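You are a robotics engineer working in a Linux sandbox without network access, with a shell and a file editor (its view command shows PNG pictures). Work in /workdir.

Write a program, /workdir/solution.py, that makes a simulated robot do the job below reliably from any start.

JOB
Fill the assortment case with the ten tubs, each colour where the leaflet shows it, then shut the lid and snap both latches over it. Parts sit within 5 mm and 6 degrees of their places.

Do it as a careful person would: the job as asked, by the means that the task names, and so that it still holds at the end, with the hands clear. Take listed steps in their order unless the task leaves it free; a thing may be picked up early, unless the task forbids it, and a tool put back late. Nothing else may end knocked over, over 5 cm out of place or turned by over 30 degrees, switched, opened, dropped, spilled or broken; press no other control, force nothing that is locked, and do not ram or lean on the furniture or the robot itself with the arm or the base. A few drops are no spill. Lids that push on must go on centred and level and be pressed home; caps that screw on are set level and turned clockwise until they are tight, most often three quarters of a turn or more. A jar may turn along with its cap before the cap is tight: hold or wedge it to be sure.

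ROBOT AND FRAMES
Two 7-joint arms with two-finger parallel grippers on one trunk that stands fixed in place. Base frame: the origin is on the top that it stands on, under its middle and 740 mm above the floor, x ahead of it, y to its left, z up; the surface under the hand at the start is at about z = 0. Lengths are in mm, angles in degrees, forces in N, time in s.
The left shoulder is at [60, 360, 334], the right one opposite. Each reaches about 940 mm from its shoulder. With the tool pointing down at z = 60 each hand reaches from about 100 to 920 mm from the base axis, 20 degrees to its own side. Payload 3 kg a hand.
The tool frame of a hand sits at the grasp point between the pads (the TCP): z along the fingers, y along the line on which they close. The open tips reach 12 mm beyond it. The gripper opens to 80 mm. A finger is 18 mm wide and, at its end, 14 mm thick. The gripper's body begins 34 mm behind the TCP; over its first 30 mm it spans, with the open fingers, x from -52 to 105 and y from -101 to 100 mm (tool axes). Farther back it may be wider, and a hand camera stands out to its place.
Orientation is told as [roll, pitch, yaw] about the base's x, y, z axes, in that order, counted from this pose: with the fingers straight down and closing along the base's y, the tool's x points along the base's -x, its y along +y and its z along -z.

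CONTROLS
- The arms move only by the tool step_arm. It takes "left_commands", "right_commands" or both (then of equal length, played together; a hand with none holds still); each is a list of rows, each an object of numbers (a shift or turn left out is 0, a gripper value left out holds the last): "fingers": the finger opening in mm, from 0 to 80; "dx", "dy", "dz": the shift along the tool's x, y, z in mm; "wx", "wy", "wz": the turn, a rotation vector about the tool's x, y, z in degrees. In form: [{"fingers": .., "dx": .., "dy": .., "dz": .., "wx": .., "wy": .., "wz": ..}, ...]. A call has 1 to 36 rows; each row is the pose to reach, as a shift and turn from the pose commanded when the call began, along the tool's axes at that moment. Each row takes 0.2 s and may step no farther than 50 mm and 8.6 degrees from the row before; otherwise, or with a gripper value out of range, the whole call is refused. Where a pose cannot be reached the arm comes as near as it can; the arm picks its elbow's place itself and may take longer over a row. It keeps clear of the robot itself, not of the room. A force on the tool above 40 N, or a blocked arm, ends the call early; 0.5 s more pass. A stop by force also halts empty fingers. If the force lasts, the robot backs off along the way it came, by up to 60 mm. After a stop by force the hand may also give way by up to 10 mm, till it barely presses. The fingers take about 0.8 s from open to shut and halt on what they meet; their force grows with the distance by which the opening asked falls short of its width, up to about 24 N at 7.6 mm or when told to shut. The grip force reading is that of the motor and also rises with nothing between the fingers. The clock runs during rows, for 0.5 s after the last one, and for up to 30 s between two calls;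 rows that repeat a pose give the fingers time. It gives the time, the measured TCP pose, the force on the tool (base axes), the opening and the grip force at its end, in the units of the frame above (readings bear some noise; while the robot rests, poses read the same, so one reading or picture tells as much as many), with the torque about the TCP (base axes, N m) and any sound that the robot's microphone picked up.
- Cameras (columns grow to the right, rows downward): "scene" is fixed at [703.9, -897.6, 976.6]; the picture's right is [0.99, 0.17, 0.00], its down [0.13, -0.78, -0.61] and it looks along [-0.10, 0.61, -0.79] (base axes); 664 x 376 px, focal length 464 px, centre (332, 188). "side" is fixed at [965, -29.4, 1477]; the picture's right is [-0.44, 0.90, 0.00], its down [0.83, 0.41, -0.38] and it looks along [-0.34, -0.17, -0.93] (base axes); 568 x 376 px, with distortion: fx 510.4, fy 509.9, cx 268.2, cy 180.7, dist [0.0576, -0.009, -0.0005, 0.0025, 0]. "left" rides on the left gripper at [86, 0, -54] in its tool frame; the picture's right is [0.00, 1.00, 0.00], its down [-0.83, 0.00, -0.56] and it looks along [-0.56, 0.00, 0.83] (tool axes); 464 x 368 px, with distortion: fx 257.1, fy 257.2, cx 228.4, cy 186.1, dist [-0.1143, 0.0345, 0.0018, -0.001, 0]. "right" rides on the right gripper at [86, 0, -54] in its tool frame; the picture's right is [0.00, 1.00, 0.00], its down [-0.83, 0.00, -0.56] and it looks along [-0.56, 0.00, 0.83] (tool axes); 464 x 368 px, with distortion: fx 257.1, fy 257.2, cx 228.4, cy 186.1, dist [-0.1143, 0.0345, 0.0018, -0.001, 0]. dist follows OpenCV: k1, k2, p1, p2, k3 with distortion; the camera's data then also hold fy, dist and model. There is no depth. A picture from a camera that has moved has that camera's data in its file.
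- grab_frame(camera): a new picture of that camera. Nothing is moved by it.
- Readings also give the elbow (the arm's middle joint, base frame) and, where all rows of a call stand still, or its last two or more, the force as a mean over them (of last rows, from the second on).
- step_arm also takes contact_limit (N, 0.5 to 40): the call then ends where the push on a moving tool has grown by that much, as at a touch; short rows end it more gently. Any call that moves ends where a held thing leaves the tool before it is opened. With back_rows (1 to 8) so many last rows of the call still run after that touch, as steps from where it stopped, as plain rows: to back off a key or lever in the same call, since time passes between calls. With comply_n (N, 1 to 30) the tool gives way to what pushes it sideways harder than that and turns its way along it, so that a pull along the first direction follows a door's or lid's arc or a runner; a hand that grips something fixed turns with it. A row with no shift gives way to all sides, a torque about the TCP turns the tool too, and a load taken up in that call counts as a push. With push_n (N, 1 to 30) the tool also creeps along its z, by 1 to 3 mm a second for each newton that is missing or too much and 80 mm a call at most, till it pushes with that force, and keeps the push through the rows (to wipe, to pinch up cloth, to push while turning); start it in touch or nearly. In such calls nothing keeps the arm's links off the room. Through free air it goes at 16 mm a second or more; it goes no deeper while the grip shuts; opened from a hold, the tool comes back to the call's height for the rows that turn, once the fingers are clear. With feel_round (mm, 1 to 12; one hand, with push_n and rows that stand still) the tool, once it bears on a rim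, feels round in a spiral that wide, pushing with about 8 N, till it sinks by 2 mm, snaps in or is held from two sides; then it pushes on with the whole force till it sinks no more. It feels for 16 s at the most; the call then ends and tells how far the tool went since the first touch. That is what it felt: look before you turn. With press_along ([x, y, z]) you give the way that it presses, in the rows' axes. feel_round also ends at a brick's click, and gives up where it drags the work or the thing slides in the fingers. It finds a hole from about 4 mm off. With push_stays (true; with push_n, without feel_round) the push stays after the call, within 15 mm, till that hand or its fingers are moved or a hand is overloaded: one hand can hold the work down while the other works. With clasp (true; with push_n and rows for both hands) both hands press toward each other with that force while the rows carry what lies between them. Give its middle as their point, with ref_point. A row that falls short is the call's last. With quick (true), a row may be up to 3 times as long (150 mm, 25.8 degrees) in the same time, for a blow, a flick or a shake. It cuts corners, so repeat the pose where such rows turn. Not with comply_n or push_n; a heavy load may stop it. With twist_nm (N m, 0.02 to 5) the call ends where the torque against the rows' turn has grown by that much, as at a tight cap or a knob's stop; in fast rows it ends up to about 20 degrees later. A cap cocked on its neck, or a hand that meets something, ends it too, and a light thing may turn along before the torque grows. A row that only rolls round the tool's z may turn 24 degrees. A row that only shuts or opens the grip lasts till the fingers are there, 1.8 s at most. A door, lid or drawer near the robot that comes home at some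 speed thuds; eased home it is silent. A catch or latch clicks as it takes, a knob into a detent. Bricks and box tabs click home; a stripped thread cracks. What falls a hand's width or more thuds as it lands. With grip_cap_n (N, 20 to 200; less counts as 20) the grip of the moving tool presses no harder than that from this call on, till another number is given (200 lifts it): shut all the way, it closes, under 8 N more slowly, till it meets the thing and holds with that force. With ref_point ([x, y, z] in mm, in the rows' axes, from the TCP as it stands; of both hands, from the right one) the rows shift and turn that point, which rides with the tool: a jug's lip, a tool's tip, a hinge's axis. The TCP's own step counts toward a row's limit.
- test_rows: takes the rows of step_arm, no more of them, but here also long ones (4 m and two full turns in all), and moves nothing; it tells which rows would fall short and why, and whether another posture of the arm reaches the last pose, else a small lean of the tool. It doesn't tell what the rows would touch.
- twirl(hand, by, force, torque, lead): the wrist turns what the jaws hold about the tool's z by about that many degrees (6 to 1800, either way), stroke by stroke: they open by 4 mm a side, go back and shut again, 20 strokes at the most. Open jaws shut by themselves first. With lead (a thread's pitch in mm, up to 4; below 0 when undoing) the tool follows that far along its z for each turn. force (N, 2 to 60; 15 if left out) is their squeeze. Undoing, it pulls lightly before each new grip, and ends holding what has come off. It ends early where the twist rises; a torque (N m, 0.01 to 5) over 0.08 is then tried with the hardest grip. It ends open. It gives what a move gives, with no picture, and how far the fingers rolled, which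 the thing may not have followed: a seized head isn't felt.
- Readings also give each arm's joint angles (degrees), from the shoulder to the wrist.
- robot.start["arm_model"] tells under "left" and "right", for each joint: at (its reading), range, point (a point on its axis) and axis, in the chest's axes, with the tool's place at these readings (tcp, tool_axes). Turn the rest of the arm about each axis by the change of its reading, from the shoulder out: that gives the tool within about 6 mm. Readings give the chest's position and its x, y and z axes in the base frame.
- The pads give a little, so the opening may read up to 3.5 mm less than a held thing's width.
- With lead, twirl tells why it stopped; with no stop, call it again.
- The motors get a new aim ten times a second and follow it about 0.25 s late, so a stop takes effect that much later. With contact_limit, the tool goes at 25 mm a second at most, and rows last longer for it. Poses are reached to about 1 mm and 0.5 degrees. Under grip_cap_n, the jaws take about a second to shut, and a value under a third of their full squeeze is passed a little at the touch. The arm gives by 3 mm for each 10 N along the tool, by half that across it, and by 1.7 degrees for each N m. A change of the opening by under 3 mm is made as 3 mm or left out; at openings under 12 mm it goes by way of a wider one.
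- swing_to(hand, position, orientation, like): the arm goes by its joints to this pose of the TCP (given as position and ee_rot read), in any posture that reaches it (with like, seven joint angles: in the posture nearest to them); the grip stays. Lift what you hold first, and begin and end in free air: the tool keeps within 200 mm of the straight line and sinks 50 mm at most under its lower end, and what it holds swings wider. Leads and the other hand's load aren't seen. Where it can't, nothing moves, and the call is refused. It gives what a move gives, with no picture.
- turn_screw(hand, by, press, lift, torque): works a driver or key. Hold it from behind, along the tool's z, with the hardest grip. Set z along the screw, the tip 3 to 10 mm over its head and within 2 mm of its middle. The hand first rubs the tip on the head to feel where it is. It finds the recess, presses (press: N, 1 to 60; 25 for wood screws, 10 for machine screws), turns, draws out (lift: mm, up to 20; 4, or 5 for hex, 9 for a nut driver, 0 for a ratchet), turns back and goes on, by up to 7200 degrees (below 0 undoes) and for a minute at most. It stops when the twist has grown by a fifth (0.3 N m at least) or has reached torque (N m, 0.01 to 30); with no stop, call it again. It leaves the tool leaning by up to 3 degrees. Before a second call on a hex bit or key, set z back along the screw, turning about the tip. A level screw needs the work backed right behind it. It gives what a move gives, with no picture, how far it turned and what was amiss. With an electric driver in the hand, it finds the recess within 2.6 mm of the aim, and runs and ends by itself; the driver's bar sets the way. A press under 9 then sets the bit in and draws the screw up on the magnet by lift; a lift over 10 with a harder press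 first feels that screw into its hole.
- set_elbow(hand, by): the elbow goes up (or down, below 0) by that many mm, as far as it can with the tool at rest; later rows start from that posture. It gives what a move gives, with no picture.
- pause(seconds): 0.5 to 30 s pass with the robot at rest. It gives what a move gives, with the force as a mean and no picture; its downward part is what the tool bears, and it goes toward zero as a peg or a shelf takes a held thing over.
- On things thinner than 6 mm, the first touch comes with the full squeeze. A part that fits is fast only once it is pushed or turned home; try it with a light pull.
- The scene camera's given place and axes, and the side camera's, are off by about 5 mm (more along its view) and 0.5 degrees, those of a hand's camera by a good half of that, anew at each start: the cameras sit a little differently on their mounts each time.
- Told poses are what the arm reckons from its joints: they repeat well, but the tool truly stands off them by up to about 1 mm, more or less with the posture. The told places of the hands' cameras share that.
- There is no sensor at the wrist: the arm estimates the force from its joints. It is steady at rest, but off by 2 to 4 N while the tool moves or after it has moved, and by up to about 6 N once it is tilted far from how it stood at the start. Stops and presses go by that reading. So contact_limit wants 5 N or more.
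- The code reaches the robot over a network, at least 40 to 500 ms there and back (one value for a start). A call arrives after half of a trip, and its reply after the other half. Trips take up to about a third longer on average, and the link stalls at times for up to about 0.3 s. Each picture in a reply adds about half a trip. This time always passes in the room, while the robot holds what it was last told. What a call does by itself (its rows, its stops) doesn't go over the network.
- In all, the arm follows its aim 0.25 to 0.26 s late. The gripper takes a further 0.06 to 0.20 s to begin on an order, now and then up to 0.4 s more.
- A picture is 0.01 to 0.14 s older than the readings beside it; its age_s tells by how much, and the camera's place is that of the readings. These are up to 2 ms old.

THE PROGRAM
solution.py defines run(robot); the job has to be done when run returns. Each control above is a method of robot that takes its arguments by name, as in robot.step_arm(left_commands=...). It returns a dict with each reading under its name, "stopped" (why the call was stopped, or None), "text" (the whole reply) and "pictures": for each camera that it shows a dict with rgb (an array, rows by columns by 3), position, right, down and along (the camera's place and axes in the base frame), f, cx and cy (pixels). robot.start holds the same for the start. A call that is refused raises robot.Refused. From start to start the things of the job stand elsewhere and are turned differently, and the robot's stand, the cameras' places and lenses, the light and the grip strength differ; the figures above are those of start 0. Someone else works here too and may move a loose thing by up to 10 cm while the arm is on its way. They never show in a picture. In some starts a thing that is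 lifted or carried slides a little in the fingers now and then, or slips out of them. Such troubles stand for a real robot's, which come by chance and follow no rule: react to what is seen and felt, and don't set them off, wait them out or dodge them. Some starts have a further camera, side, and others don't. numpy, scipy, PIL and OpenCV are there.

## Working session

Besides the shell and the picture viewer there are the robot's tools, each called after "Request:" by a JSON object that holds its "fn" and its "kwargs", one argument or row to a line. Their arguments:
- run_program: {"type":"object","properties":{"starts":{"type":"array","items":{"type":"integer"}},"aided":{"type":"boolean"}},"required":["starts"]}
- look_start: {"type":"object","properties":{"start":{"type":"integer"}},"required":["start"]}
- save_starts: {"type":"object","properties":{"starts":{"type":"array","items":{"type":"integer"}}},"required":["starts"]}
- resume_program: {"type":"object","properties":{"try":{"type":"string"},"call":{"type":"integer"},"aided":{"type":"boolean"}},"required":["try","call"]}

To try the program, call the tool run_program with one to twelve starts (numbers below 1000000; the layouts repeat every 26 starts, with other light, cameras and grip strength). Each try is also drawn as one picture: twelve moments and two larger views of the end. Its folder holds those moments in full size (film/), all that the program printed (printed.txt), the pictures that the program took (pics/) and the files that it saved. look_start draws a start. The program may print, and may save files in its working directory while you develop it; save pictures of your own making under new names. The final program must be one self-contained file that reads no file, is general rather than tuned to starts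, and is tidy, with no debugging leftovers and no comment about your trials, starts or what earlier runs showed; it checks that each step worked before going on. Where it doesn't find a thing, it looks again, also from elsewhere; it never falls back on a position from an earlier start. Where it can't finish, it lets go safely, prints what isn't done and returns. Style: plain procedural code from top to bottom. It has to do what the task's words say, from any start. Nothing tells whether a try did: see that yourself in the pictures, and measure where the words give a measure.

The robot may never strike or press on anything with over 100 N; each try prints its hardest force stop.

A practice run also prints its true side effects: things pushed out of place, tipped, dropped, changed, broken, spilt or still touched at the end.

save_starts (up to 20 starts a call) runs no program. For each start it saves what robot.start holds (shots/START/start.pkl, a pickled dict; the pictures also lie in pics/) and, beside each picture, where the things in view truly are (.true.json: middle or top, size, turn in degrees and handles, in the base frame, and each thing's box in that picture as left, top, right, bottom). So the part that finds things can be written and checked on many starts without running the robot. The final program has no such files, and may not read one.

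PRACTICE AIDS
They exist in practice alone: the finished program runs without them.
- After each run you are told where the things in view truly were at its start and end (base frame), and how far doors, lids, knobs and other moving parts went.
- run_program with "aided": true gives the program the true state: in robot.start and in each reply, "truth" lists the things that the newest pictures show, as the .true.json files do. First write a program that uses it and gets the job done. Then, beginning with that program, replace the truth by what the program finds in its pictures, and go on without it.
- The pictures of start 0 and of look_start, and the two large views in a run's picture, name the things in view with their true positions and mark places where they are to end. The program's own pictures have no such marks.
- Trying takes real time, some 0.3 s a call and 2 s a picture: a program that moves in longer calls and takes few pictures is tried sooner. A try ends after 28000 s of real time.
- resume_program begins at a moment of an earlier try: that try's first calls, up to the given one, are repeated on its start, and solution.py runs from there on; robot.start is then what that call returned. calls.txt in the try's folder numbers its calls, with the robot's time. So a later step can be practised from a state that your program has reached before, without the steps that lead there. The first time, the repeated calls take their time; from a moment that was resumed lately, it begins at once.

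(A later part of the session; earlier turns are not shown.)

```bash
cd /workdir; cat src/a_head.py src/b_shapes.py src/c_motion.py
```

```text
"""Fills the assortment case as its leaflet shows, shuts the lid and snaps both latches.

Poses are 4x4 matrices in the base frame (mm, degrees). A solid is an array of its eight corners.
"""
import itertools

import cv2
import numpy as np
from scipy.ndimage import gaussian_filter, gaussian_filter1d, maximum_filter, minimum_filter
from scipy.spatial.transform import Rotation

HANDS = ("right", "left")
SIDE = dict(right=1, left=-1)  # the arms mirror each other
UP = np.array([0.0, 0.0, 1.0])
S = {}  # what the program knows at present


# ---------------------------------------------------------------- geometry

CORNERS = np.array([[-1, -1], [1, -1], [1, 1], [-1, 1]])
FACES = np.array([(0, 3, 2, 1), (4, 5, 6, 7), (0, 1, 5, 4), (1, 2, 6, 5), (2, 3, 7, 6), (3, 0, 4, 7)])
FACE_LEFT_OF = {(face[i - 1], face[i]): n for n, face in enumerate(FACES) for i in range(4)}
EDGES = np.array([(a, b, n, FACE_LEFT_OF[b, a]) for (a, b), n in FACE_LEFT_OF.items() if a < b])
NO_FACE = 6


def frame(place=(0, 0, 0), turn=(0, 0, 0)):
    """A pose from a place and a rotation vector."""
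    pose = np.eye(4)
    pose[:3, :3] = cv2.Rodrigues(np.radians(np.array(turn, float)))[0]
    pose[:3, 3] = place
    return pose


def apply(pose, points):
    return np.asarray(points, float) @ pose[:3, :3].T + pose[:3, 3]


def inverse(pose):
    return np.linalg.inv(pose)


def turn_of(pose):
    return np.degrees(Rotation.from_matrix(pose[:3, :3]).as_rotvec())


def heading(pose):
    return np.degrees(np.arctan2(pose[1, 0], pose[0, 0]))


def shifted(pose, by):
    return frame(by) @ pose


def raised(pose, height):
    return shifted(pose, UP * max(height - pose[2, 3], 0))


def apart(first, second):
    """The distance and the angle between two poses."""
    return np.linalg.norm(first[:3, 3] - second[:3, 3]), np.linalg.norm(turn_of(inverse(first) @ second))


def tool_pose(place, yaw, pitch=0):
    """The tool pointing down, turned by yaw, then leant about the line on which its fingers close."""
    return frame(place, (0, 0, yaw)) @ frame(turn=(0, 180 + pitch, 0))


def lean_and_yaw(pose):
    """Splits a tool pose into its lean from straight down (a rotation vector) and its yaw."""
    axis = np.cross(-UP, pose[:3, 2])
    size = np.linalg.norm(axis)
    lean = axis / max(size, 1e-9) * np.degrees(np.arctan2(size, -pose[2, 2]))
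    return lean, heading(frame(turn=-lean) @ pose) + 180


def wrap(angle):
    return (angle + 180) % 360 - 180


def ramp(value, zero, one):
    return np.clip((value - zero) / (one - zero), 0, 1)


def rectangle(xs, ys, z):
    return np.array([(xs[0], ys[0], z), (xs[1], ys[0], z), (xs[1], ys[1], z), (xs[0], ys[1], z)], float)


def block(xs, ys, zs):
    return np.vstack([rectangle(xs, ys, z) for z in zs])


def face_normals(solids):
    corners = solids[..., FACES, :]
    normals = np.cross(corners[..., 2, :] - corners[..., 0, :], corners[..., 3, :] - corners[..., 1, :])
    return normals / np.linalg.norm(normals, axis=-1, keepdims=True)


def gap(solids, others, far=30):
    """The least distance between two groups of solids, by separating axes, up to far; negative where they overlap."""
    solids, others = np.reshape(solids, (-1, 8, 3)), np.reshape(others, (-1, 8, 3))
    rough = np.maximum(solids.min(1)[:, None] - others.max(1), others.min(1) - solids.max(1)[:, None]).max(-1)
    mine, theirs = np.nonzero(rough < far)
    if not len(mine):
        return far
    first, second = solids[mine], others[theirs]
    sides = [solid[:, [1, 3, 4]] - solid[:, :1] for solid in (first, second)]
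    across = np.cross(sides[0][:, :, None], sides[1][:, None]).reshape(-1, 9, 3) + 1e-6
    across /= np.linalg.norm(across, axis=-1, keepdims=True)
    axes = np.concatenate([face_normals(first), face_normals(second), across], 1).transpose(0, 2, 1)
    first, second = first @ axes, second @ axes
    return min(far, np.maximum(first.min(1) - second.max(1), second.min(1) - first.max(1)).max(1).min())


# ---------------------------------------------------------------- the shapes of things

def outline(corners, edges):
    """What the pictures are matched with: corners, edges (two corners and the faces on either side) and faces."""
    normals = face_normals(corners[:8])
    return dict(corners=corners, edges=np.array(edges), normals=normals, levels=(corners[FACES[:, 0]] * normals).sum(1))


def tub_shape(half):
    """A tub's frame lies in its middle, with y along its 55 mm side. It has a lip and a window on top."""
    body = np.vstack([rectangle((2.6 - half, half - 2.6), (-24.3, 24.3), -22), rectangle((-half, half), (-27.5, 27.5), 22)])
    window = rectangle((8 - half, half - 8), (-17.5, 17.5), 22)
    under_lip = rectangle((1 - half, half - 1), (-26.5, 26.5), 20)
    window_edges = [(8 + (i + 1) % 4, 8 + i, 1, NO_FACE) for i in range(4)]
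    top_edges = [(4 + i, 4 + (i + 1) % 4, 1, NO_FACE) for i in range(4)]
    body_edges = [(a, b + 8 * (b == a + 4), left, right) for a, b, left, right in EDGES]
    corners = np.vstack([body, window, under_lip])
    return dict(outline(corners, body_edges + window_edges), solid=body, top=outline(corners, top_edges + window_edges))


COLOURS = ("orange", "white", "red", "yellow", "blue", "green")
BIG = ("orange", "white")
TUB = {colour: tub_shape(40.5 if colour in BIG else 20) for colour in COLOURS}
RESTS = [frame(turn=turn) for turn in ((0, 0, 0), (0, 87, 0), (86, 0, 0), (180, 0, 0))]

# The case's frame lies on the table under its middle, with y toward the hinge.
FLOOR, RIM, LID_TOP = 6.0, 50.5, 55.5
HINGE, LID_OPEN, LID_REACH = np.array([0, 61.5, 53]), 108, 133
LATCH_X, LATCH_Y, LATCH_Z, LATCH_OPEN, LATCH_REACH = (-75, 75), -62.5, 27, 65, 31
CASE = outline(block((-126, 126), (-59.3, 59.3), (0, RIM)), EDGES)
CASE_FRONT = outline(CASE["corners"], EDGES[(CASE["corners"][EDGES[:, :2], 1] < 0).any(1)])
SHUT_CASE = outline(np.vstack([CASE["corners"][:4], rectangle((-126.3, 126.3), (-60.6, 59.3), LID_TOP)]), EDGES)
WALLS = [block(xs, ys, (0, RIM)) for xs, ys in (((-126, 126), (-59.3, -56.3)), ((-126, 126), (56.3, 59.3)),
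                                                ((-126, -123), (-59.3, 59.3)), ((123, 126), (-59.3, 59.3)))]

# The leaflet's frame lies in the middle of its lower edge; the sheet leans back from there.
SHEET = frame((0, 0, 5), (62, 0, 0))
LEAFLET = outline(apply(SHEET, block((-210, 210), (0, 297), (-2, 0))), EDGES[(EDGES[:, :2] % 4 < 2).any(1)])
PLAN_MIDDLE, PLAN_CELL, POCKET = np.array([100.5, 47]), np.array([20.2, 28]), np.array([41, 56])

TABLE_TOP = block((-500, 1500), (-1500, 1500), (-50, 12))
HAND = [block((-20, 20), (-101, 101), (-70, -34)), block((-24, 24), (-101, 101), (-120, -70)),
        block((-53, -29), (-17, 17), (-82, -41)), block((68, 105), (-21, 21), (-82, -46)),
        block((20, 70), (-6, 6), (-96, -64)), block((-43, 43), (-43, 43), (-290, -98)),
        block((-25, 25), (-97, 97), (-158, -110))]
TIPS = rectangle((-9, 9), (-14, 14), 12)  # of the shut fingers
ELBOW = [block((-52, 52), (-98, 98), (-120, 52))]
FOREARM = [block((-55, 55), (-55, 55), (-384, 48)), block((-48, 48), (55, 125), (-200, 42))]
CAMERA_AT, CAMERA_ALONG = np.array([86, 0, -54]), np.array([-0.563, 0, 0.8265])


def lid_solids(angle):
    hinge = frame(HINGE, (-angle, 0, 0))
    return apply(hinge, [block((-127, 127), (-122, 0), (-3, 3)), block((-31, 31), (-LID_REACH - 1, -120), (-3, 3))])


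def latch_solid(x, angle):
    return apply(frame((x, LATCH_Y, LATCH_Z), (angle, 0, 0)), block((-18, 18), (-1.5, 10.5), (0, LATCH_REACH + 0.5)))


def finger_solids(opening):
    y = opening / 2
    finger = [block((-9, 9), (y, y + 14), (-5, 12)),
              np.vstack([rectangle((-14, 14), (y, y + 30), -34), rectangle((-9, 9), (y, y + 14), -5)])]
    return [*finger, *(np.array(finger) * [-1, -1, 1])]


def tub_solid(tub):
    return apply(tub["pose"], TUB[tub["colour"]]["solid"])


def held_solid(pose):
    """The held tub with the tool at this pose."""
    return apply(pose @ inverse(S["held"]["grip"]), TUB[S["held"]["colour"]]["solid"])


def case_solids():
    parts = [*WALLS, *lid_solids(S["lid"]), *(latch_solid(x, angle) for x, angle in S["latches"].items())]
    return list(apply(S["case"], parts))


def seat_pose(slot):
    return S["case"] @ frame((*slot["place"], FLOOR + 22))


def things(leave_out=None):
    """All that is known to stand on the table, and the room well beyond its right end, which the arms keep out of."""
    solids = [tub_solid(tub) for tub in S["tubs"] if tub is not leave_out]
    if S["table_end"] is not None:
        solids.append(block((-500, 1500), (-1800, S["table_end"] - 115), (0, 900)))
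    if S["case"] is not None:
        solids += case_solids()
        solids += [apply(seat_pose(slot), TUB[slot["colour"]]["solid"]) for slot in S["slots"] if slot["filled"]]
    if S["leaflet"] is not None:
        solids.append(apply(S["leaflet"], LEAFLET["corners"]))
    return solids


# ---------------------------------------------------------------- the arms

STRAIGHT_WRIST = 5  # with less bend than this the wrist flips over


def other_hand(hand):
    return HANDS[1 - HANDS.index(hand)]


def tool(hand):
    pose = frame(S["now"][hand + "_position"])
    pose[:3, :3] = Rotation.from_euler("xyz", S["now"][hand + "_ee_rot"], degrees=True).as_matrix()
    return pose @ frame(turn=(0, 180, 0))


def joints(hand):
    return np.array(S["now"][hand + "_joint angles"])


def opening(hand):
    return S["now"][hand + "_width"]


def force(hand):
    return np.array(S["now"][hand + "_ft_force"])


def arm(hand, angles):
    """The tool's pose at these joint angles, and a point on each joint's axis with its direction."""
    model = S["robot"].start["arm_model"][hand]
    pose, points, axes = S["chest"], [], []
    for at, point, axis, angle in zip(model["at"], np.array(model["point"]), np.array(model["axis"]), angles):
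        points.append(apply(pose, point))
        axes.append(pose[:3, :3] @ axis)
        turn = frame(turn=axis * (angle - at))
        turn[:3, 3] = point - turn[:3, :3] @ point
        pose = pose @ turn
    end = frame(model["tcp"])
    end[:3, :3] = np.transpose(model["tool_axes"])
    return pose @ end, np.array(points), np.array(axes)


def hand_solids(pose, *widths):
    return apply(pose, HAND + [solid for width in widths for solid in finger_solids(width)])


def arm_solids(hand, angles):
    """The elbow, and the forearm, which bulges toward the robot's middle."""
    _, points, axes = arm(hand, angles)
    solids = []
    for joint, parts in ((3, ELBOW), (5, FOREARM)):
        along, inward = SIDE[hand] * axes[joint - 1:joint + 1]
        pose = frame(points[joint])
        pose[:3, :3] = np.transpose([np.cross(inward, along), inward, along])
        solids.extend(apply(pose, parts))
    return np.array(solids)


def bearing(hand, pose):
    """In which direction from its shoulder the arm has to reach for a pose."""
    x, y, _ = apply(pose, (0, 0, -200)) - S["shoulder"][hand]
    return np.degrees(np.arctan2(y, x))


def solve(hand, angles, goal, margin=1, free=True):
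    """The posture that the arm comes to on its way to a pose, or None where it would fall short."""
    low, high = np.transpose(S["robot"].start["arm_model"][hand]["range"]) + [[margin], [-margin]]
    least_bend = min(35 + margin, angles[3] - 1)  # of the elbow
    for _ in range(16):
        pose, points, axes = arm(hand, angles)
        error = np.r_[(goal[:3, 3] - pose[:3, 3]) / 300, cv2.Rodrigues(goal[:3, :3] @ pose[:3, :3].T)[0][:, 0]]
        if abs(error).max() < 0.005:
            return angles if angles[3] > least_bend else None
        rates = np.vstack([np.cross(axes, pose[:3, 3] - points).T / 300, axes.T]) * free
        for _ in range(2):
            step = np.degrees(rates.T @ np.linalg.solve(rates @ rates.T + 3e-4 * np.eye(6), error))
            rates = rates * ~((angles <= low) & (step < 0) | (angles >= high) & (step > 0))
        angles = np.clip(angles + step * min(1, 30 / (abs(step).max() + 1e-6)), low, high)
    return None


def postures(hand, goal):
    """The clear postures in which the arm reaches a pose with room to spare: elbow up, then swung to either side."""
    outward = SIDE[hand] * bearing(hand, goal)
    roll = wrap(outward - SIDE[hand] * lean_and_yaw(goal)[1] + 45) - 45
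    in_range = np.linalg.norm((apply(goal, (0, 0, -200)) - S["shoulder"][hand])[:2]) < 840
    for lift, swing, fixed in ((30, 0, 2), (30, 0, 7), (38, 60, 1), (38, -60, 1), (58, 70, 1), (58, -70, 1)) if in_range else ():
        angles = solve(hand, np.array([outward - 0.9 * swing, lift, swing, 130, -swing, 50, roll]), goal, 6, np.arange(7) != fixed)
        if angles is not None and angles[5] > (30 if swing else 18) and gap(arm_solids(hand, angles), things()) > 14:
            yield angles


def posture(hand, goal):
    return next(postures(hand, goal), None)


def glide(start, goal, step=35, degrees=8, full_turns=0):
    """Poses in even steps from start to goal; with a full turn the wrist goes the other way round."""
    (lean, yaw), (last_lean, last_yaw) = lean_and_yaw(start), lean_and_yaw(goal)
    turn, shift = wrap(last_yaw - yaw) + 360 * full_turns, goal[:3, 3] - start[:3, 3]
    count = int(max(np.linalg.norm(shift) / step, np.hypot(np.linalg.norm(last_lean - lean), 1.05 * turn) / degrees)) + 1
    return [frame(start[:3, 3] + shift * part, lean + (last_lean - lean) * part) @ tool_pose((0, 0, 0), yaw + turn * part)
            for part in np.arange(1, count + 1) / count]


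def follow(hand, angles, stations):
    """The legs from each of these poses to the next and the postures on the way, or None where the arm can't follow."""
    legs, chain = [], [angles]
    for start, goal in itertools.pairwise(stations):
        turn = wrap(lean_and_yaw(goal)[1] - lean_and_yaw(start)[1])
        roll = chain[-1][6] + 45 + SIDE[hand] * (wrap(bearing(hand, goal) - bearing(hand, start)) - turn)
        legs.append(glide(start, goal, full_turns=SIDE[hand] * round(roll / 360) * (abs(turn) > 20)))
        for pose in legs[-1]:
            chain.append(solve(hand, chain[-1], pose))
            if chain[-1] is None:
                return None
    return legs, chain


def rows_for(hand, poses):
    back = inverse(tool(hand))
    return [dict(zip(("dx", "dy", "dz", "wx", "wy", "wz"), map(float, [*(back @ pose)[:3, 3], *turn_of(back @ pose)])))
            for pose in poses]


def ask(control, **arguments):
    """Calls one of the robot's controls. Gives the reply, or None if the call was refused."""
    try:
        reply = getattr(S["robot"], control)(**arguments)
    except S["robot"].Refused:
        return None
    S["now"].update(reply)
    S["heard"] += str(reply.get("heard", ""))
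    return reply


def in_reach(hand, poses):
    """Whether the robot itself says that it can go through these poses, clear of its body and its other arm."""
    rows, turn = rows_for(hand, poses[::-(len(poses) // 36 + 1)][::-1]), np.zeros(3)
    for row in rows:  # a turn has to count on past half a circle
        short = np.array([row["wx"], row["wy"], row["wz"]])
        turn = min(short, short * (1 - 360 / (np.linalg.norm(short) + 1e-6)), key=lambda way: np.linalg.norm(way - turn))
        row["wx"], row["wy"], row["wz"] = turn.tolist()
    reply = ask("test_rows", **{hand + "_commands": rows})
    return reply is not None and "fall short" not in reply["text"]


def play(hand, poses, widths=None, **options):
    """Moves a hand through poses. True if it got to the last one."""
    for first in range(0, len(poses), 35):
        part = poses[first:first + 35]
        rows = rows_for(hand, part)
        if widths is not None:
            for row, width in zip(rows, np.broadcast_to(widths, len(poses))[first:]):
                row["fingers"] = float(width)
        reply = ask("step_arm", **{hand + "_commands": rows + rows[-1:]}, **options)
        if reply is None or reply["stopped"] or max(apart(tool(hand), part[-1])) > 6:
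            return False
    return True


def move(hand, goal, step=25):
    return play(hand, glide(tool(hand), goal, step))


def feel(hand, goal, limit=8, step=4):
    """Moves slowly toward a pose and stops at a touch. Gives the distance that was left."""
    play(hand, glide(tool(hand), goal, step, 2), contact_limit=limit)
    return apart(tool(hand), goal)[0]


def wipe(hand, poses):
    """Goes through poses while the fingertips bear down evenly on what they touch."""
    move(hand, shifted(tool(hand), -1.5 * UP), 0.8)
    poses = [shifted(pose, UP * (tool(hand)[2, 3] - pose[2, 3])) for pose in poses]
    play(hand, poses, push_n=9, press_along=(-UP @ tool(hand)[:3, :3]).tolist())


def set_fingers(hand, width):
    ask("step_arm", **{hand + "_commands": [dict(fingers=float(width))] * 2})


def route(hand, goal, width=None, onward=()):
    """The legs of the lowest clear way to a pose (up, across, down) after which the arm can go onward, or None."""
    here, other = tool(hand), other_hand(hand)
    around = [TABLE_TOP, *things(), *hand_solids(tool(other), opening(other)), *arm_solids(other, joints(other))]
    body = list(hand_solids(np.eye(4), opening(hand), opening(hand) if width is None else width))
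    if S["held"] and hand == S["hand"]:
        body.append(held_solid(np.eye(4)))

    def room(start, end):
        return gap([apply(pose, body) for pose in [start] + glide(start, end, 20, 5)], around)

    for height in (0, 150, 190, 230, 270, 320, 380):
        start, end = raised(here, height), raised(goal, height)
        if any(room(low, high) < min(room(low, low) - 1.5, 10) or room(high, high) < 16 for low, high in ((here, start), (goal, end))):
            continue
        legs, chain = follow(hand, joints(hand), [here, start, end, goal, *onward]) or (None, None)
        if not legs or min(room(*step) for step in itertools.pairwise([start] + legs[1])) < 16:
            continue
        if min(angles[5] for angles in chain) < min(chain[0][5] - 1, STRAIGHT_WRIST + 5):
            continue
        arms = [arm_solids(hand, angles) for angles in chain]
        if gap(arms, around) > min(gap(arms[0], around) - 1, 8) and in_reach(hand, [*itertools.chain(*legs)]):
            return legs[:3]
    return None


def go_along(hand, legs, width=None):
    return legs is not None and all(max(apart(tool(hand), leg[-1])) < 1.5 or play(hand, leg, width) for leg in legs)


def swing(hand, pose, angles):
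    turn = Rotation.from_matrix((pose @ frame(turn=(0, 180, 0)))[:3, :3]).as_euler("xyz", degrees=True)
    return ask("swing_to", hand=hand, position=pose[:3, 3].tolist(), orientation=turn.tolist(), like=[*map(float, angles)])


def swing_over(hand, goal, onward):
    """Brings the arm high over a pose by its joints, in a posture from which it can go down to it and onward."""
    high, here = raised(goal, 360), tool(hand)
    ways = (follow(hand, angles, [*onward[::-1], goal, high]) for angles in postures(hand, [goal, *onward][-1]))
    for _, chain in filter(None, ways):
        if gap([arm_solids(hand, angles) for angles in chain], things()) < 8:
            continue
        for place in (high[:3, 3], (max(here[0, 3], 480), here[1, 3], 360), (500, -300 * SIDE[hand], 380)):
            if go_along(hand, route(hand, tool_pose(place, lean_and_yaw(tool(hand))[1]))) and swing(hand, high, chain[-1]):
                return True
    return False


def travel(hand, goal, width=None, onward=()):
    """Takes a hand to a pose through free air. True if it got there."""
    if joints(hand)[5] < STRAIGHT_WRIST:
        move(hand, raised(tool(hand), 360))
        swing(hand, tool_pose((500, -300 * SIDE[hand], 380), 0), (0, 0, 0, 120, 0, 60, 0))
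    legs = route(hand, goal, width, onward)
    if legs is None and swing_over(hand, goal, onward):
        legs = route(hand, goal, width, onward)
    return go_along(hand, legs, width)


def park(hand):
    goal = tool_pose((430, 630, 350), 0) if hand == "left" else tool_pose((430, -700, 350), 0)
    return apart(tool(hand), goal)[0] < 10 or travel(hand, goal)


def take_turn(hand):
    """Clears the way for a hand. False if the other one can't make room."""
    S["hand"] = hand
    return park(other_hand(hand)) or park(hand) and park(other_hand(hand))
```

```bash
cd /workdir; cat src/h_job.py
```

```text
# ---------------------------------------------------------------- filling the case

def forget(tub):
    S["tubs"] = [other for other in S["tubs"] if other is not tub]


def holding(hand):
    return bool(S["held"]) and -8 < opening(hand) - S["held"]["width"] < 4


def check_hold(hand, pic):
    """Measures how the tub sits in the fingers. False if it is gone or can't be made out."""
    if not holding(hand):
        return False
    pose, merit = find_held(pic, S["held"]["colour"], S["held"]["grip"])
    if merit > 190:
        S["held"]["grip"] = inverse(pose) @ pic["tool"]
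    return merit > 190


def take(plan):
    """Looks at a tub once more from close by, grips it and lifts it. True if it is in the fingers."""
    hand, tub, grip, colour = plan["hand"], plan["tub"], plan["grip"], plan["tub"]["colour"]
    planned = tub["pose"] @ grip
    hover = shifted(planned, plan["back"])
    onward = plan["release"] and [hover, *gates(hand, hover, plan["release"][0]), *plan["release"]]
    if not take_turn(hand) or not any(travel(hand, hover, plan["spread"], [planned, *rest]) for rest in (onward, [])):
        S["barred"].append((hand, planned))
        S["missed"].append(planned)
        return False
    seen = find_again(unhidden(snap(hand), tub["pose"][:3, 3], things(tub)), tub)
    if seen is None:
        S["missed"].append(planned)
        forget(tub)
        return False
    tub["pose"] = seen
    pose = tub["pose"] @ grip
    cost, back, spread = way_in(tub, grip, plan["width"], things(tub))
    if cost == np.inf or max(apart(pose, planned)) > 12:
        return False
    play(hand, glide(tool(hand), shifted(pose, back), 15) + glide(shifted(pose, back), shifted(pose, 0.4 * back), 20), spread)
    forget(tub)
    if feel(hand, pose) < 3:
        set_fingers(hand, 0)
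        S["held"] = dict(colour=colour, grip=grip, width=plan["width"], origin=pose)
    if not holding(hand):
        S["missed"].append(pose)
        set_fingers(hand, spread)
        S["held"] = None
    move(hand, shifted(tool(hand), back), 12)
    return holding(hand)


def let_go(hand):
    set_fingers(hand, S["held"]["width"] + 16)
    S["held"] = None
    move(hand, shifted(tool(hand), 80 * UP), 15)


def release_for(hand, slot):
    """The tool's poses with the held tub just over the case and at its release, or None."""
    held = S["held"]
    return best_release(hand, tool(hand), held["colour"], held["grip"], held["width"], slot)[1] if holding(hand) else None


def carry(hand, slot):
    """Takes the held tub to the front of the case, as far as there is a low way."""
    poses = release_for(hand, slot)
    stations = gates(hand, tool(hand), poses[0]) if poses else []
    while stations and holding(hand):
        go_along(hand, route(hand, stations.pop(0), onward=stations + poses))


def put_in(hand, slot):
    """Lowers the held tub into its pocket and lets it go. False if it is still held or was lost on the way."""
    just_located = False
    for _ in range(5):
        poses = release_for(hand, slot)
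        if not poses or not travel(hand, poses[0], onward=poses[1:]):
            return False
        pic = snap(hand)
        poses = check_hold(hand, pic) and release_for(hand, slot)
        if not poses:
            return False
        if max(apart(tool(hand), poses[0])) > 14:
            continue
        if just_located or not case_has_moved(pic):
            S["case_seen_by"] = None
            move(hand, poses[0])
            feel(hand, poses[1])
            if holding(hand) and held_solid(tool(hand))[:, 2].min() < RIM - 12:
                let_go(hand)
                return True
            move(hand, shifted(poses[0], 20 * UP))
        just_located = holding(hand) and bool(locate_case(hand))
    return False


def level_with_rim(hand):
    return -3.5 < apply(tool(hand), TIPS)[:, 2].min() - RIM < 0.8


def press_home(hand, slot, pose):
    """Feels a tub's top with shut fingertips; if it stands proud, presses on it and works its foot toward its place.

    Tells whether it is level with the rim in the end, or None if it can't be touched.
    """
    top, toward = apply(pose, 22 * UP), (apply(seat_pose(slot), -22 * UP) - apply(pose, -22 * UP)) * [1, 1, 0]
    toward += S["case"][:3, 1] * np.sign(slot["place"][1])  # a foot most often hangs on the middle divider
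    way = toward / max(np.linalg.norm(toward), 1)
    zigzag = [np.clip(toward + 2 * way, -7, 7) * min(n / 6, 1) + np.cross(way, UP) * 3 * np.sin(n * np.pi / 2) for n in range(15)]
    for yaw, pitch in ((90, -12), (-90, 22), (90, -25), (-90, 35)):
        touch = frame(top - 3 * way, (0, 0, heading(S["case"]))) @ tool_pose((0, 0, 0), yaw, pitch)
        touch = shifted(touch, UP * (max(top[2], RIM) - apply(touch, TIPS)[:, 2].min()))
        if gap(apply(touch, HAND), things()) > 3 and travel(hand, shifted(touch, 20 * UP), 0, [touch]):
            feel(hand, shifted(touch, -8 * UP), 7, 2)
            if not level_with_rim(hand):
                wipe(hand, [shifted(tool(hand), shift) for shift in zigzag[:1] + zigzag])
            level = level_with_rim(hand)
            play(hand, glide(tool(hand), shifted(tool(hand), 80 * UP), 15), [0, 0, 80, 80, 80, 80])
            return level
    return None


def check_seat(hand, slot, pics):
    """Marks a pocket as filled if its tub is seen in it and feels level with the rim."""
    slot["checks"], slot["filled"] = slot["checks"] + 1, False
    error, pose = seat_error(slot, pics + locate_case(hand)) if pics else (np.inf, None)
    if error == np.inf:
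        error, pose = seat_error(slot, locate_case(hand) + look_from(hand, views_round(hand, seat_pose(slot)[:3, 3], 290, 15), 3))
    for _ in range(2):
        if not slot["filled"] and error < 14:
            level = press_home(hand, slot, pose)
            if error > 3 or not level:
                error, pose = seat_error(slot, [snap(hand)] + locate_case(hand))
            slot["filled"] = error < 4.8 and (level or slot["checks"] > 2) or error < 2.2 and level is None


def set_down(hand):
    """Stands the held tub on a free place, or else where it came from, and lets it go once it touches."""
    held = S["held"]
    was_upright = (held["origin"] @ inverse(held["grip"]))[2, 2] > 0.8
    for _ in range(4):
        spot = best_spot(hand, held["colour"], held["grip"], was_upright)
        pose = held["origin"] if spot is None else spot
        if travel(hand, shifted(pose, 65 * UP), onward=[pose]) and holding(hand):
            check_hold(hand, snap(hand))
            feel(hand, shifted(pose, -12 * UP), 6)
            if holding(hand) and (spot is None or held_solid(tool(hand))[:, 2].min() < 22):
                let_go(hand)
                return
            move(hand, shifted(pose, 80 * UP))
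        if not holding(hand):
            return
        S["spots"] = [(rough, place) for rough, place in S["spots"] if np.linalg.norm((place - pose[:3, 3])[:2]) > 70]


def slide(plan):
    """Presses the fingertips on a tub's top and drags it along."""
    hand, poses = plan["hand"], plan["slide"]
    S["detours"].append(plan["tub"]["colour"])
    if take_turn(hand) and travel(hand, shifted(poses[0], 25 * UP), plan["spread"], poses):
        if 1 < feel(hand, shifted(poses[0], -8 * UP), 6, 2) < 16:
            wipe(hand, poses[:1] + poses)
        move(hand, shifted(tool(hand), 80 * UP))
    forget(plan["tub"])


def study(tub):
    """Looks at a tub from close by. What was seen from afar stands if that shows nothing."""
    missing = len(missing_colours())
    forget(tub)
    search_near(tub["pose"][:3, 3])
    if len(missing_colours()) > missing:
        S["tubs"].append(dict(tub, sure=True))


def next_move():
    """The next tub to move: into its pocket, else to a better place, else out of the way of one that can't be had.

    Tubs that lie loose in the case come first.
    """
    pairs = open_pairs()
    strays = [(next((slot for slot, paired in pairs if paired is tub), None), tub) for tub in S["tubs"] if in_case(tub)]
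    for slot, tub in strays + pairs:
        if not tub["sure"]:
            return dict(tub=tub)
        plan = plan_move(tub, slot)
        if not plan and S["detours"].count(tub["colour"]) < 9 and (in_case(tub) or not strays):
            plan = plan_move(tub, None) or in_case(tub) and plan_slide(tub, slot)
        if plan:
            return plan
    for _, tub in () if strays else pairs:
        for other in sorted(S["tubs"], key=lambda other: apart(other["pose"], tub["pose"])[0]):
            plan = other is not tub and apart(other["pose"], tub["pose"])[0] < 130 and plan_move(other, None)
            if plan:
                return plan
    return None


def move_tub(plan):
    """Carries a plan out. Wherever the tub doesn't end in its pocket, it is looked for again."""
    tub, hand, slot = plan["tub"], plan["hand"], plan.get("slot")
    missing, place = len(missing_colours()), tub["pose"][:3, 3]
    if slot and S["case_seen_by"] != hand:
        locate_case(hand)
    if "slide" in plan:
        slide(plan)
    elif take(plan):
        if check_hold(hand, snap(hand)) and slot:
            carry(hand, slot)
            if put_in(hand, slot):
                check_seat(hand, slot, [snap(hand)])
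        if holding(hand):
            S["detours"].append(tub["colour"])
            set_down(hand)
        place = tool(hand)[:3, 3]
    if holding(S["hand"]):
        return
    S["held"] = None
    if len(missing_colours()) > missing:
        search_near(place)
    if len(missing_colours()) > missing:
        search()


def adopt_fallen():
    """Checks each empty pocket in which a tub of its colour is seen to stand, and looks again for what isn't seated there."""
    for slot, tub in itertools.product(S["slots"], S["tubs"]):
        in_place = tub["colour"] == slot["colour"] and apart(tub["pose"], seat_pose(slot))[0] < 10 and tub["pose"][2, 2] > 0.9
        if in_place and not slot["filled"] and slot["checks"] < 3:
            forget(tub)
            check_seat(nearer_hand(tub["pose"][:3, 3]), slot, [])
            if not slot["filled"]:
                search_near(tub["pose"][:3, 3])


def all_seated():
    """Looks the filled case over from several sides. A pocket whose tub doesn't sit in it counts as empty again."""
    hand = nearer_hand(S["case"][:3, 3])
    pics = locate_case(hand) + look_from(hand, views_round(hand, apply(S["case"], 40 * UP), 300, 15), 2)
    for slot in S["slots"]:
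        if seat_error(slot, pics)[0] > (3 if slot["colour"] in BIG else 4.2):
            check_seat(hand, slot, [])
    return all(slot["filled"] for slot in S["slots"])


def fill_case():
    search()
    for _ in range(45):
        adopt_fallen()
        if all(slot["filled"] for slot in S["slots"]) and all_seated():
            return True
        plan = next_move()
        if plan is None:
            S["tubs"], S["barred"] = [], []
            locate_case(nearer_hand(S["case"][:3, 3]))
            search()
            plan = next_move()
        if plan is None:
            return False
        if "hand" in plan:
            move_tub(plan)
        else:
            study(plan["tub"])
        if S["held"]:
            return False
    return False


# ---------------------------------------------------------------- the lid and the latches

def lid_height(hand, limit):
    """Feels with the shut fingertips how high the lid's front stands."""
    tips = apply(inverse(S["case"]) @ tool(hand), TIPS)
    touch = shifted(tool(hand), S["case"][:3, :3] @ ((0, -60, LID_TOP) - np.r_[tips[:, 0].mean(), tips[:, 1:].min(0)]))
    play(hand, glide(tool(hand), shifted(touch, 22 * UP), 15), 0)
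    feel(hand, shifted(touch, -8 * UP), limit, 2.5)
    height = LID_TOP + tool(hand)[2, 3] - touch[2, 3]
    move(hand, shifted(touch, 30 * UP))
    return height


def shut_lid():
    for _ in range(6):
        plan = plan_lid()
        plan = plan and locate_case(plan[0]) and plan_lid()
        if not plan:
            continue
        hand, poses, widths = plan
        if not take_turn(hand) or not travel(hand, shifted(poses[0], 50 * UP), widths[0], poses):
            S["barred"].append((hand, poses[0]))
            continue
        if feel(hand, poses[0]) > 3 or not play(hand, poses, widths):
            move(hand, shifted(tool(hand), 70 * UP))
            continue
        front = shifted(tool(hand), -10 * S["case"][:3, 1])
        play(hand, [front, *glide(front, shifted(front, 35 * UP), 15)])
        height = lid_height(hand, 7)
        if height > LID_TOP + 2:
            height = lid_height(hand, 22)
        move(hand, shifted(tool(hand), 60 * UP))
        if height > LID_TOP - 3.5:
            S["lid"] = 0
            return height < LID_TOP + 3
    return False


def pinch_latch(hand, poses):
    """Raises a latch, holds the case down with the finger on the lid, and squeezes. True if the latch clicked.

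    That finger stays on its spot and presses lightly at first, then harder the longer the latch holds out.
    """
    S["heard"], axes = "", S["case"][:3, :3]
    if feel(hand, poses[0]) < 3 and play(hand, poses[1:]):
        free = force(hand)
        move(hand, shifted(poses[-1], -4 * UP), 2)
        for width in np.arange(PINCH, 44, -3.5):
            excess = (force(hand) - free) @ axes - (0, -2, np.interp(width, (50, 68), (24, 13.5)))
            shift = np.clip(excess * (0, 0.12, 0.3), -3, 2) + (0, 1.1 * (width < PINCH), 0)
            if "click" in S["heard"] or not play(hand, [shifted(tool(hand), axes @ shift)] * 3, width):
                break
    play(hand, [shifted(tool(hand), axes @ (0, -3, rise)) for rise in range(8, 65, 8)], 80)
    return "click" in S["heard"]


def snap_latch(x):
    for _ in range(6):
        plan = plan_latch(x)
        plan = plan and locate_case(plan[0]) and plan_latch(x)
        if not plan:
            S["barred"] = []
            continue
        hand, poses = plan
        if not take_turn(hand) or not travel(hand, shifted(poses[0], 45 * UP), PINCH, poses):
            S["barred"].append((hand, poses[0]))
        elif pinch_latch(hand, poses):
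            S["latches"][x] = 0
            return True
    return False


# ---------------------------------------------------------------- the job

def do_job():
    """Gives what was left undone, or None."""
    for hand in reversed(HANDS):
        move(hand, raised(tool(hand), 380))
    if not survey():
        return "nothing was done: the case or the leaflet's plan wasn't found"
    if not fill_case():
        empty = ", ".join(slot["colour"] for slot in S["slots"] if not slot["filled"])
        return f"tubs not seated ({empty}); the lid and the latches are open"
    if not shut_lid():
        return "the lid isn't shut and the latches are open"
    left = [x for x in LATCH_X if not snap_latch(x)]
    return f"{len(left)} of the two latches didn't click" if left else None


def clear_away():
    """Sets down what is still held and takes both hands out of the way."""
    hand = S["hand"]
    if holding(hand):
        feel(hand, shifted(tool(hand), -UP * tool(hand)[2, 3]), 6)
        let_go(hand)
    for hand in (*HANDS, HANDS[0]):
        park(hand)


def run(robot):
    start = robot.start
    chest = frame(start["chest position"])
    chest[:3, :3] = np.transpose(start["chest axes"])
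    S.clear()
    S.update(robot=robot, now=dict(start), chest=chest, hand="right", heard="", grey={}, wood={}, case=None, case_seen_by=None,
             table_end=None, leaflet=None, slots=[], tubs=[], spots=[], held=None, missed=[], barred=[], detours=[],
             lid=LID_OPEN, latches={x: LATCH_OPEN for x in LATCH_X}, eye={hand: np.eye(4) for hand in HANDS})
    S["shoulder"] = {hand: arm(hand, joints(hand))[1][1] for hand in HANDS}
    S["mount"] = {hand: inverse(tool(hand)) @ told_pose(start["pictures"][hand]) for hand in HANDS}
    undone = do_job()
    clear_away()
    print(f"Not done: {undone}." if undone else "Done: ten tubs seated, the lid shut and both latches snapped.")
```

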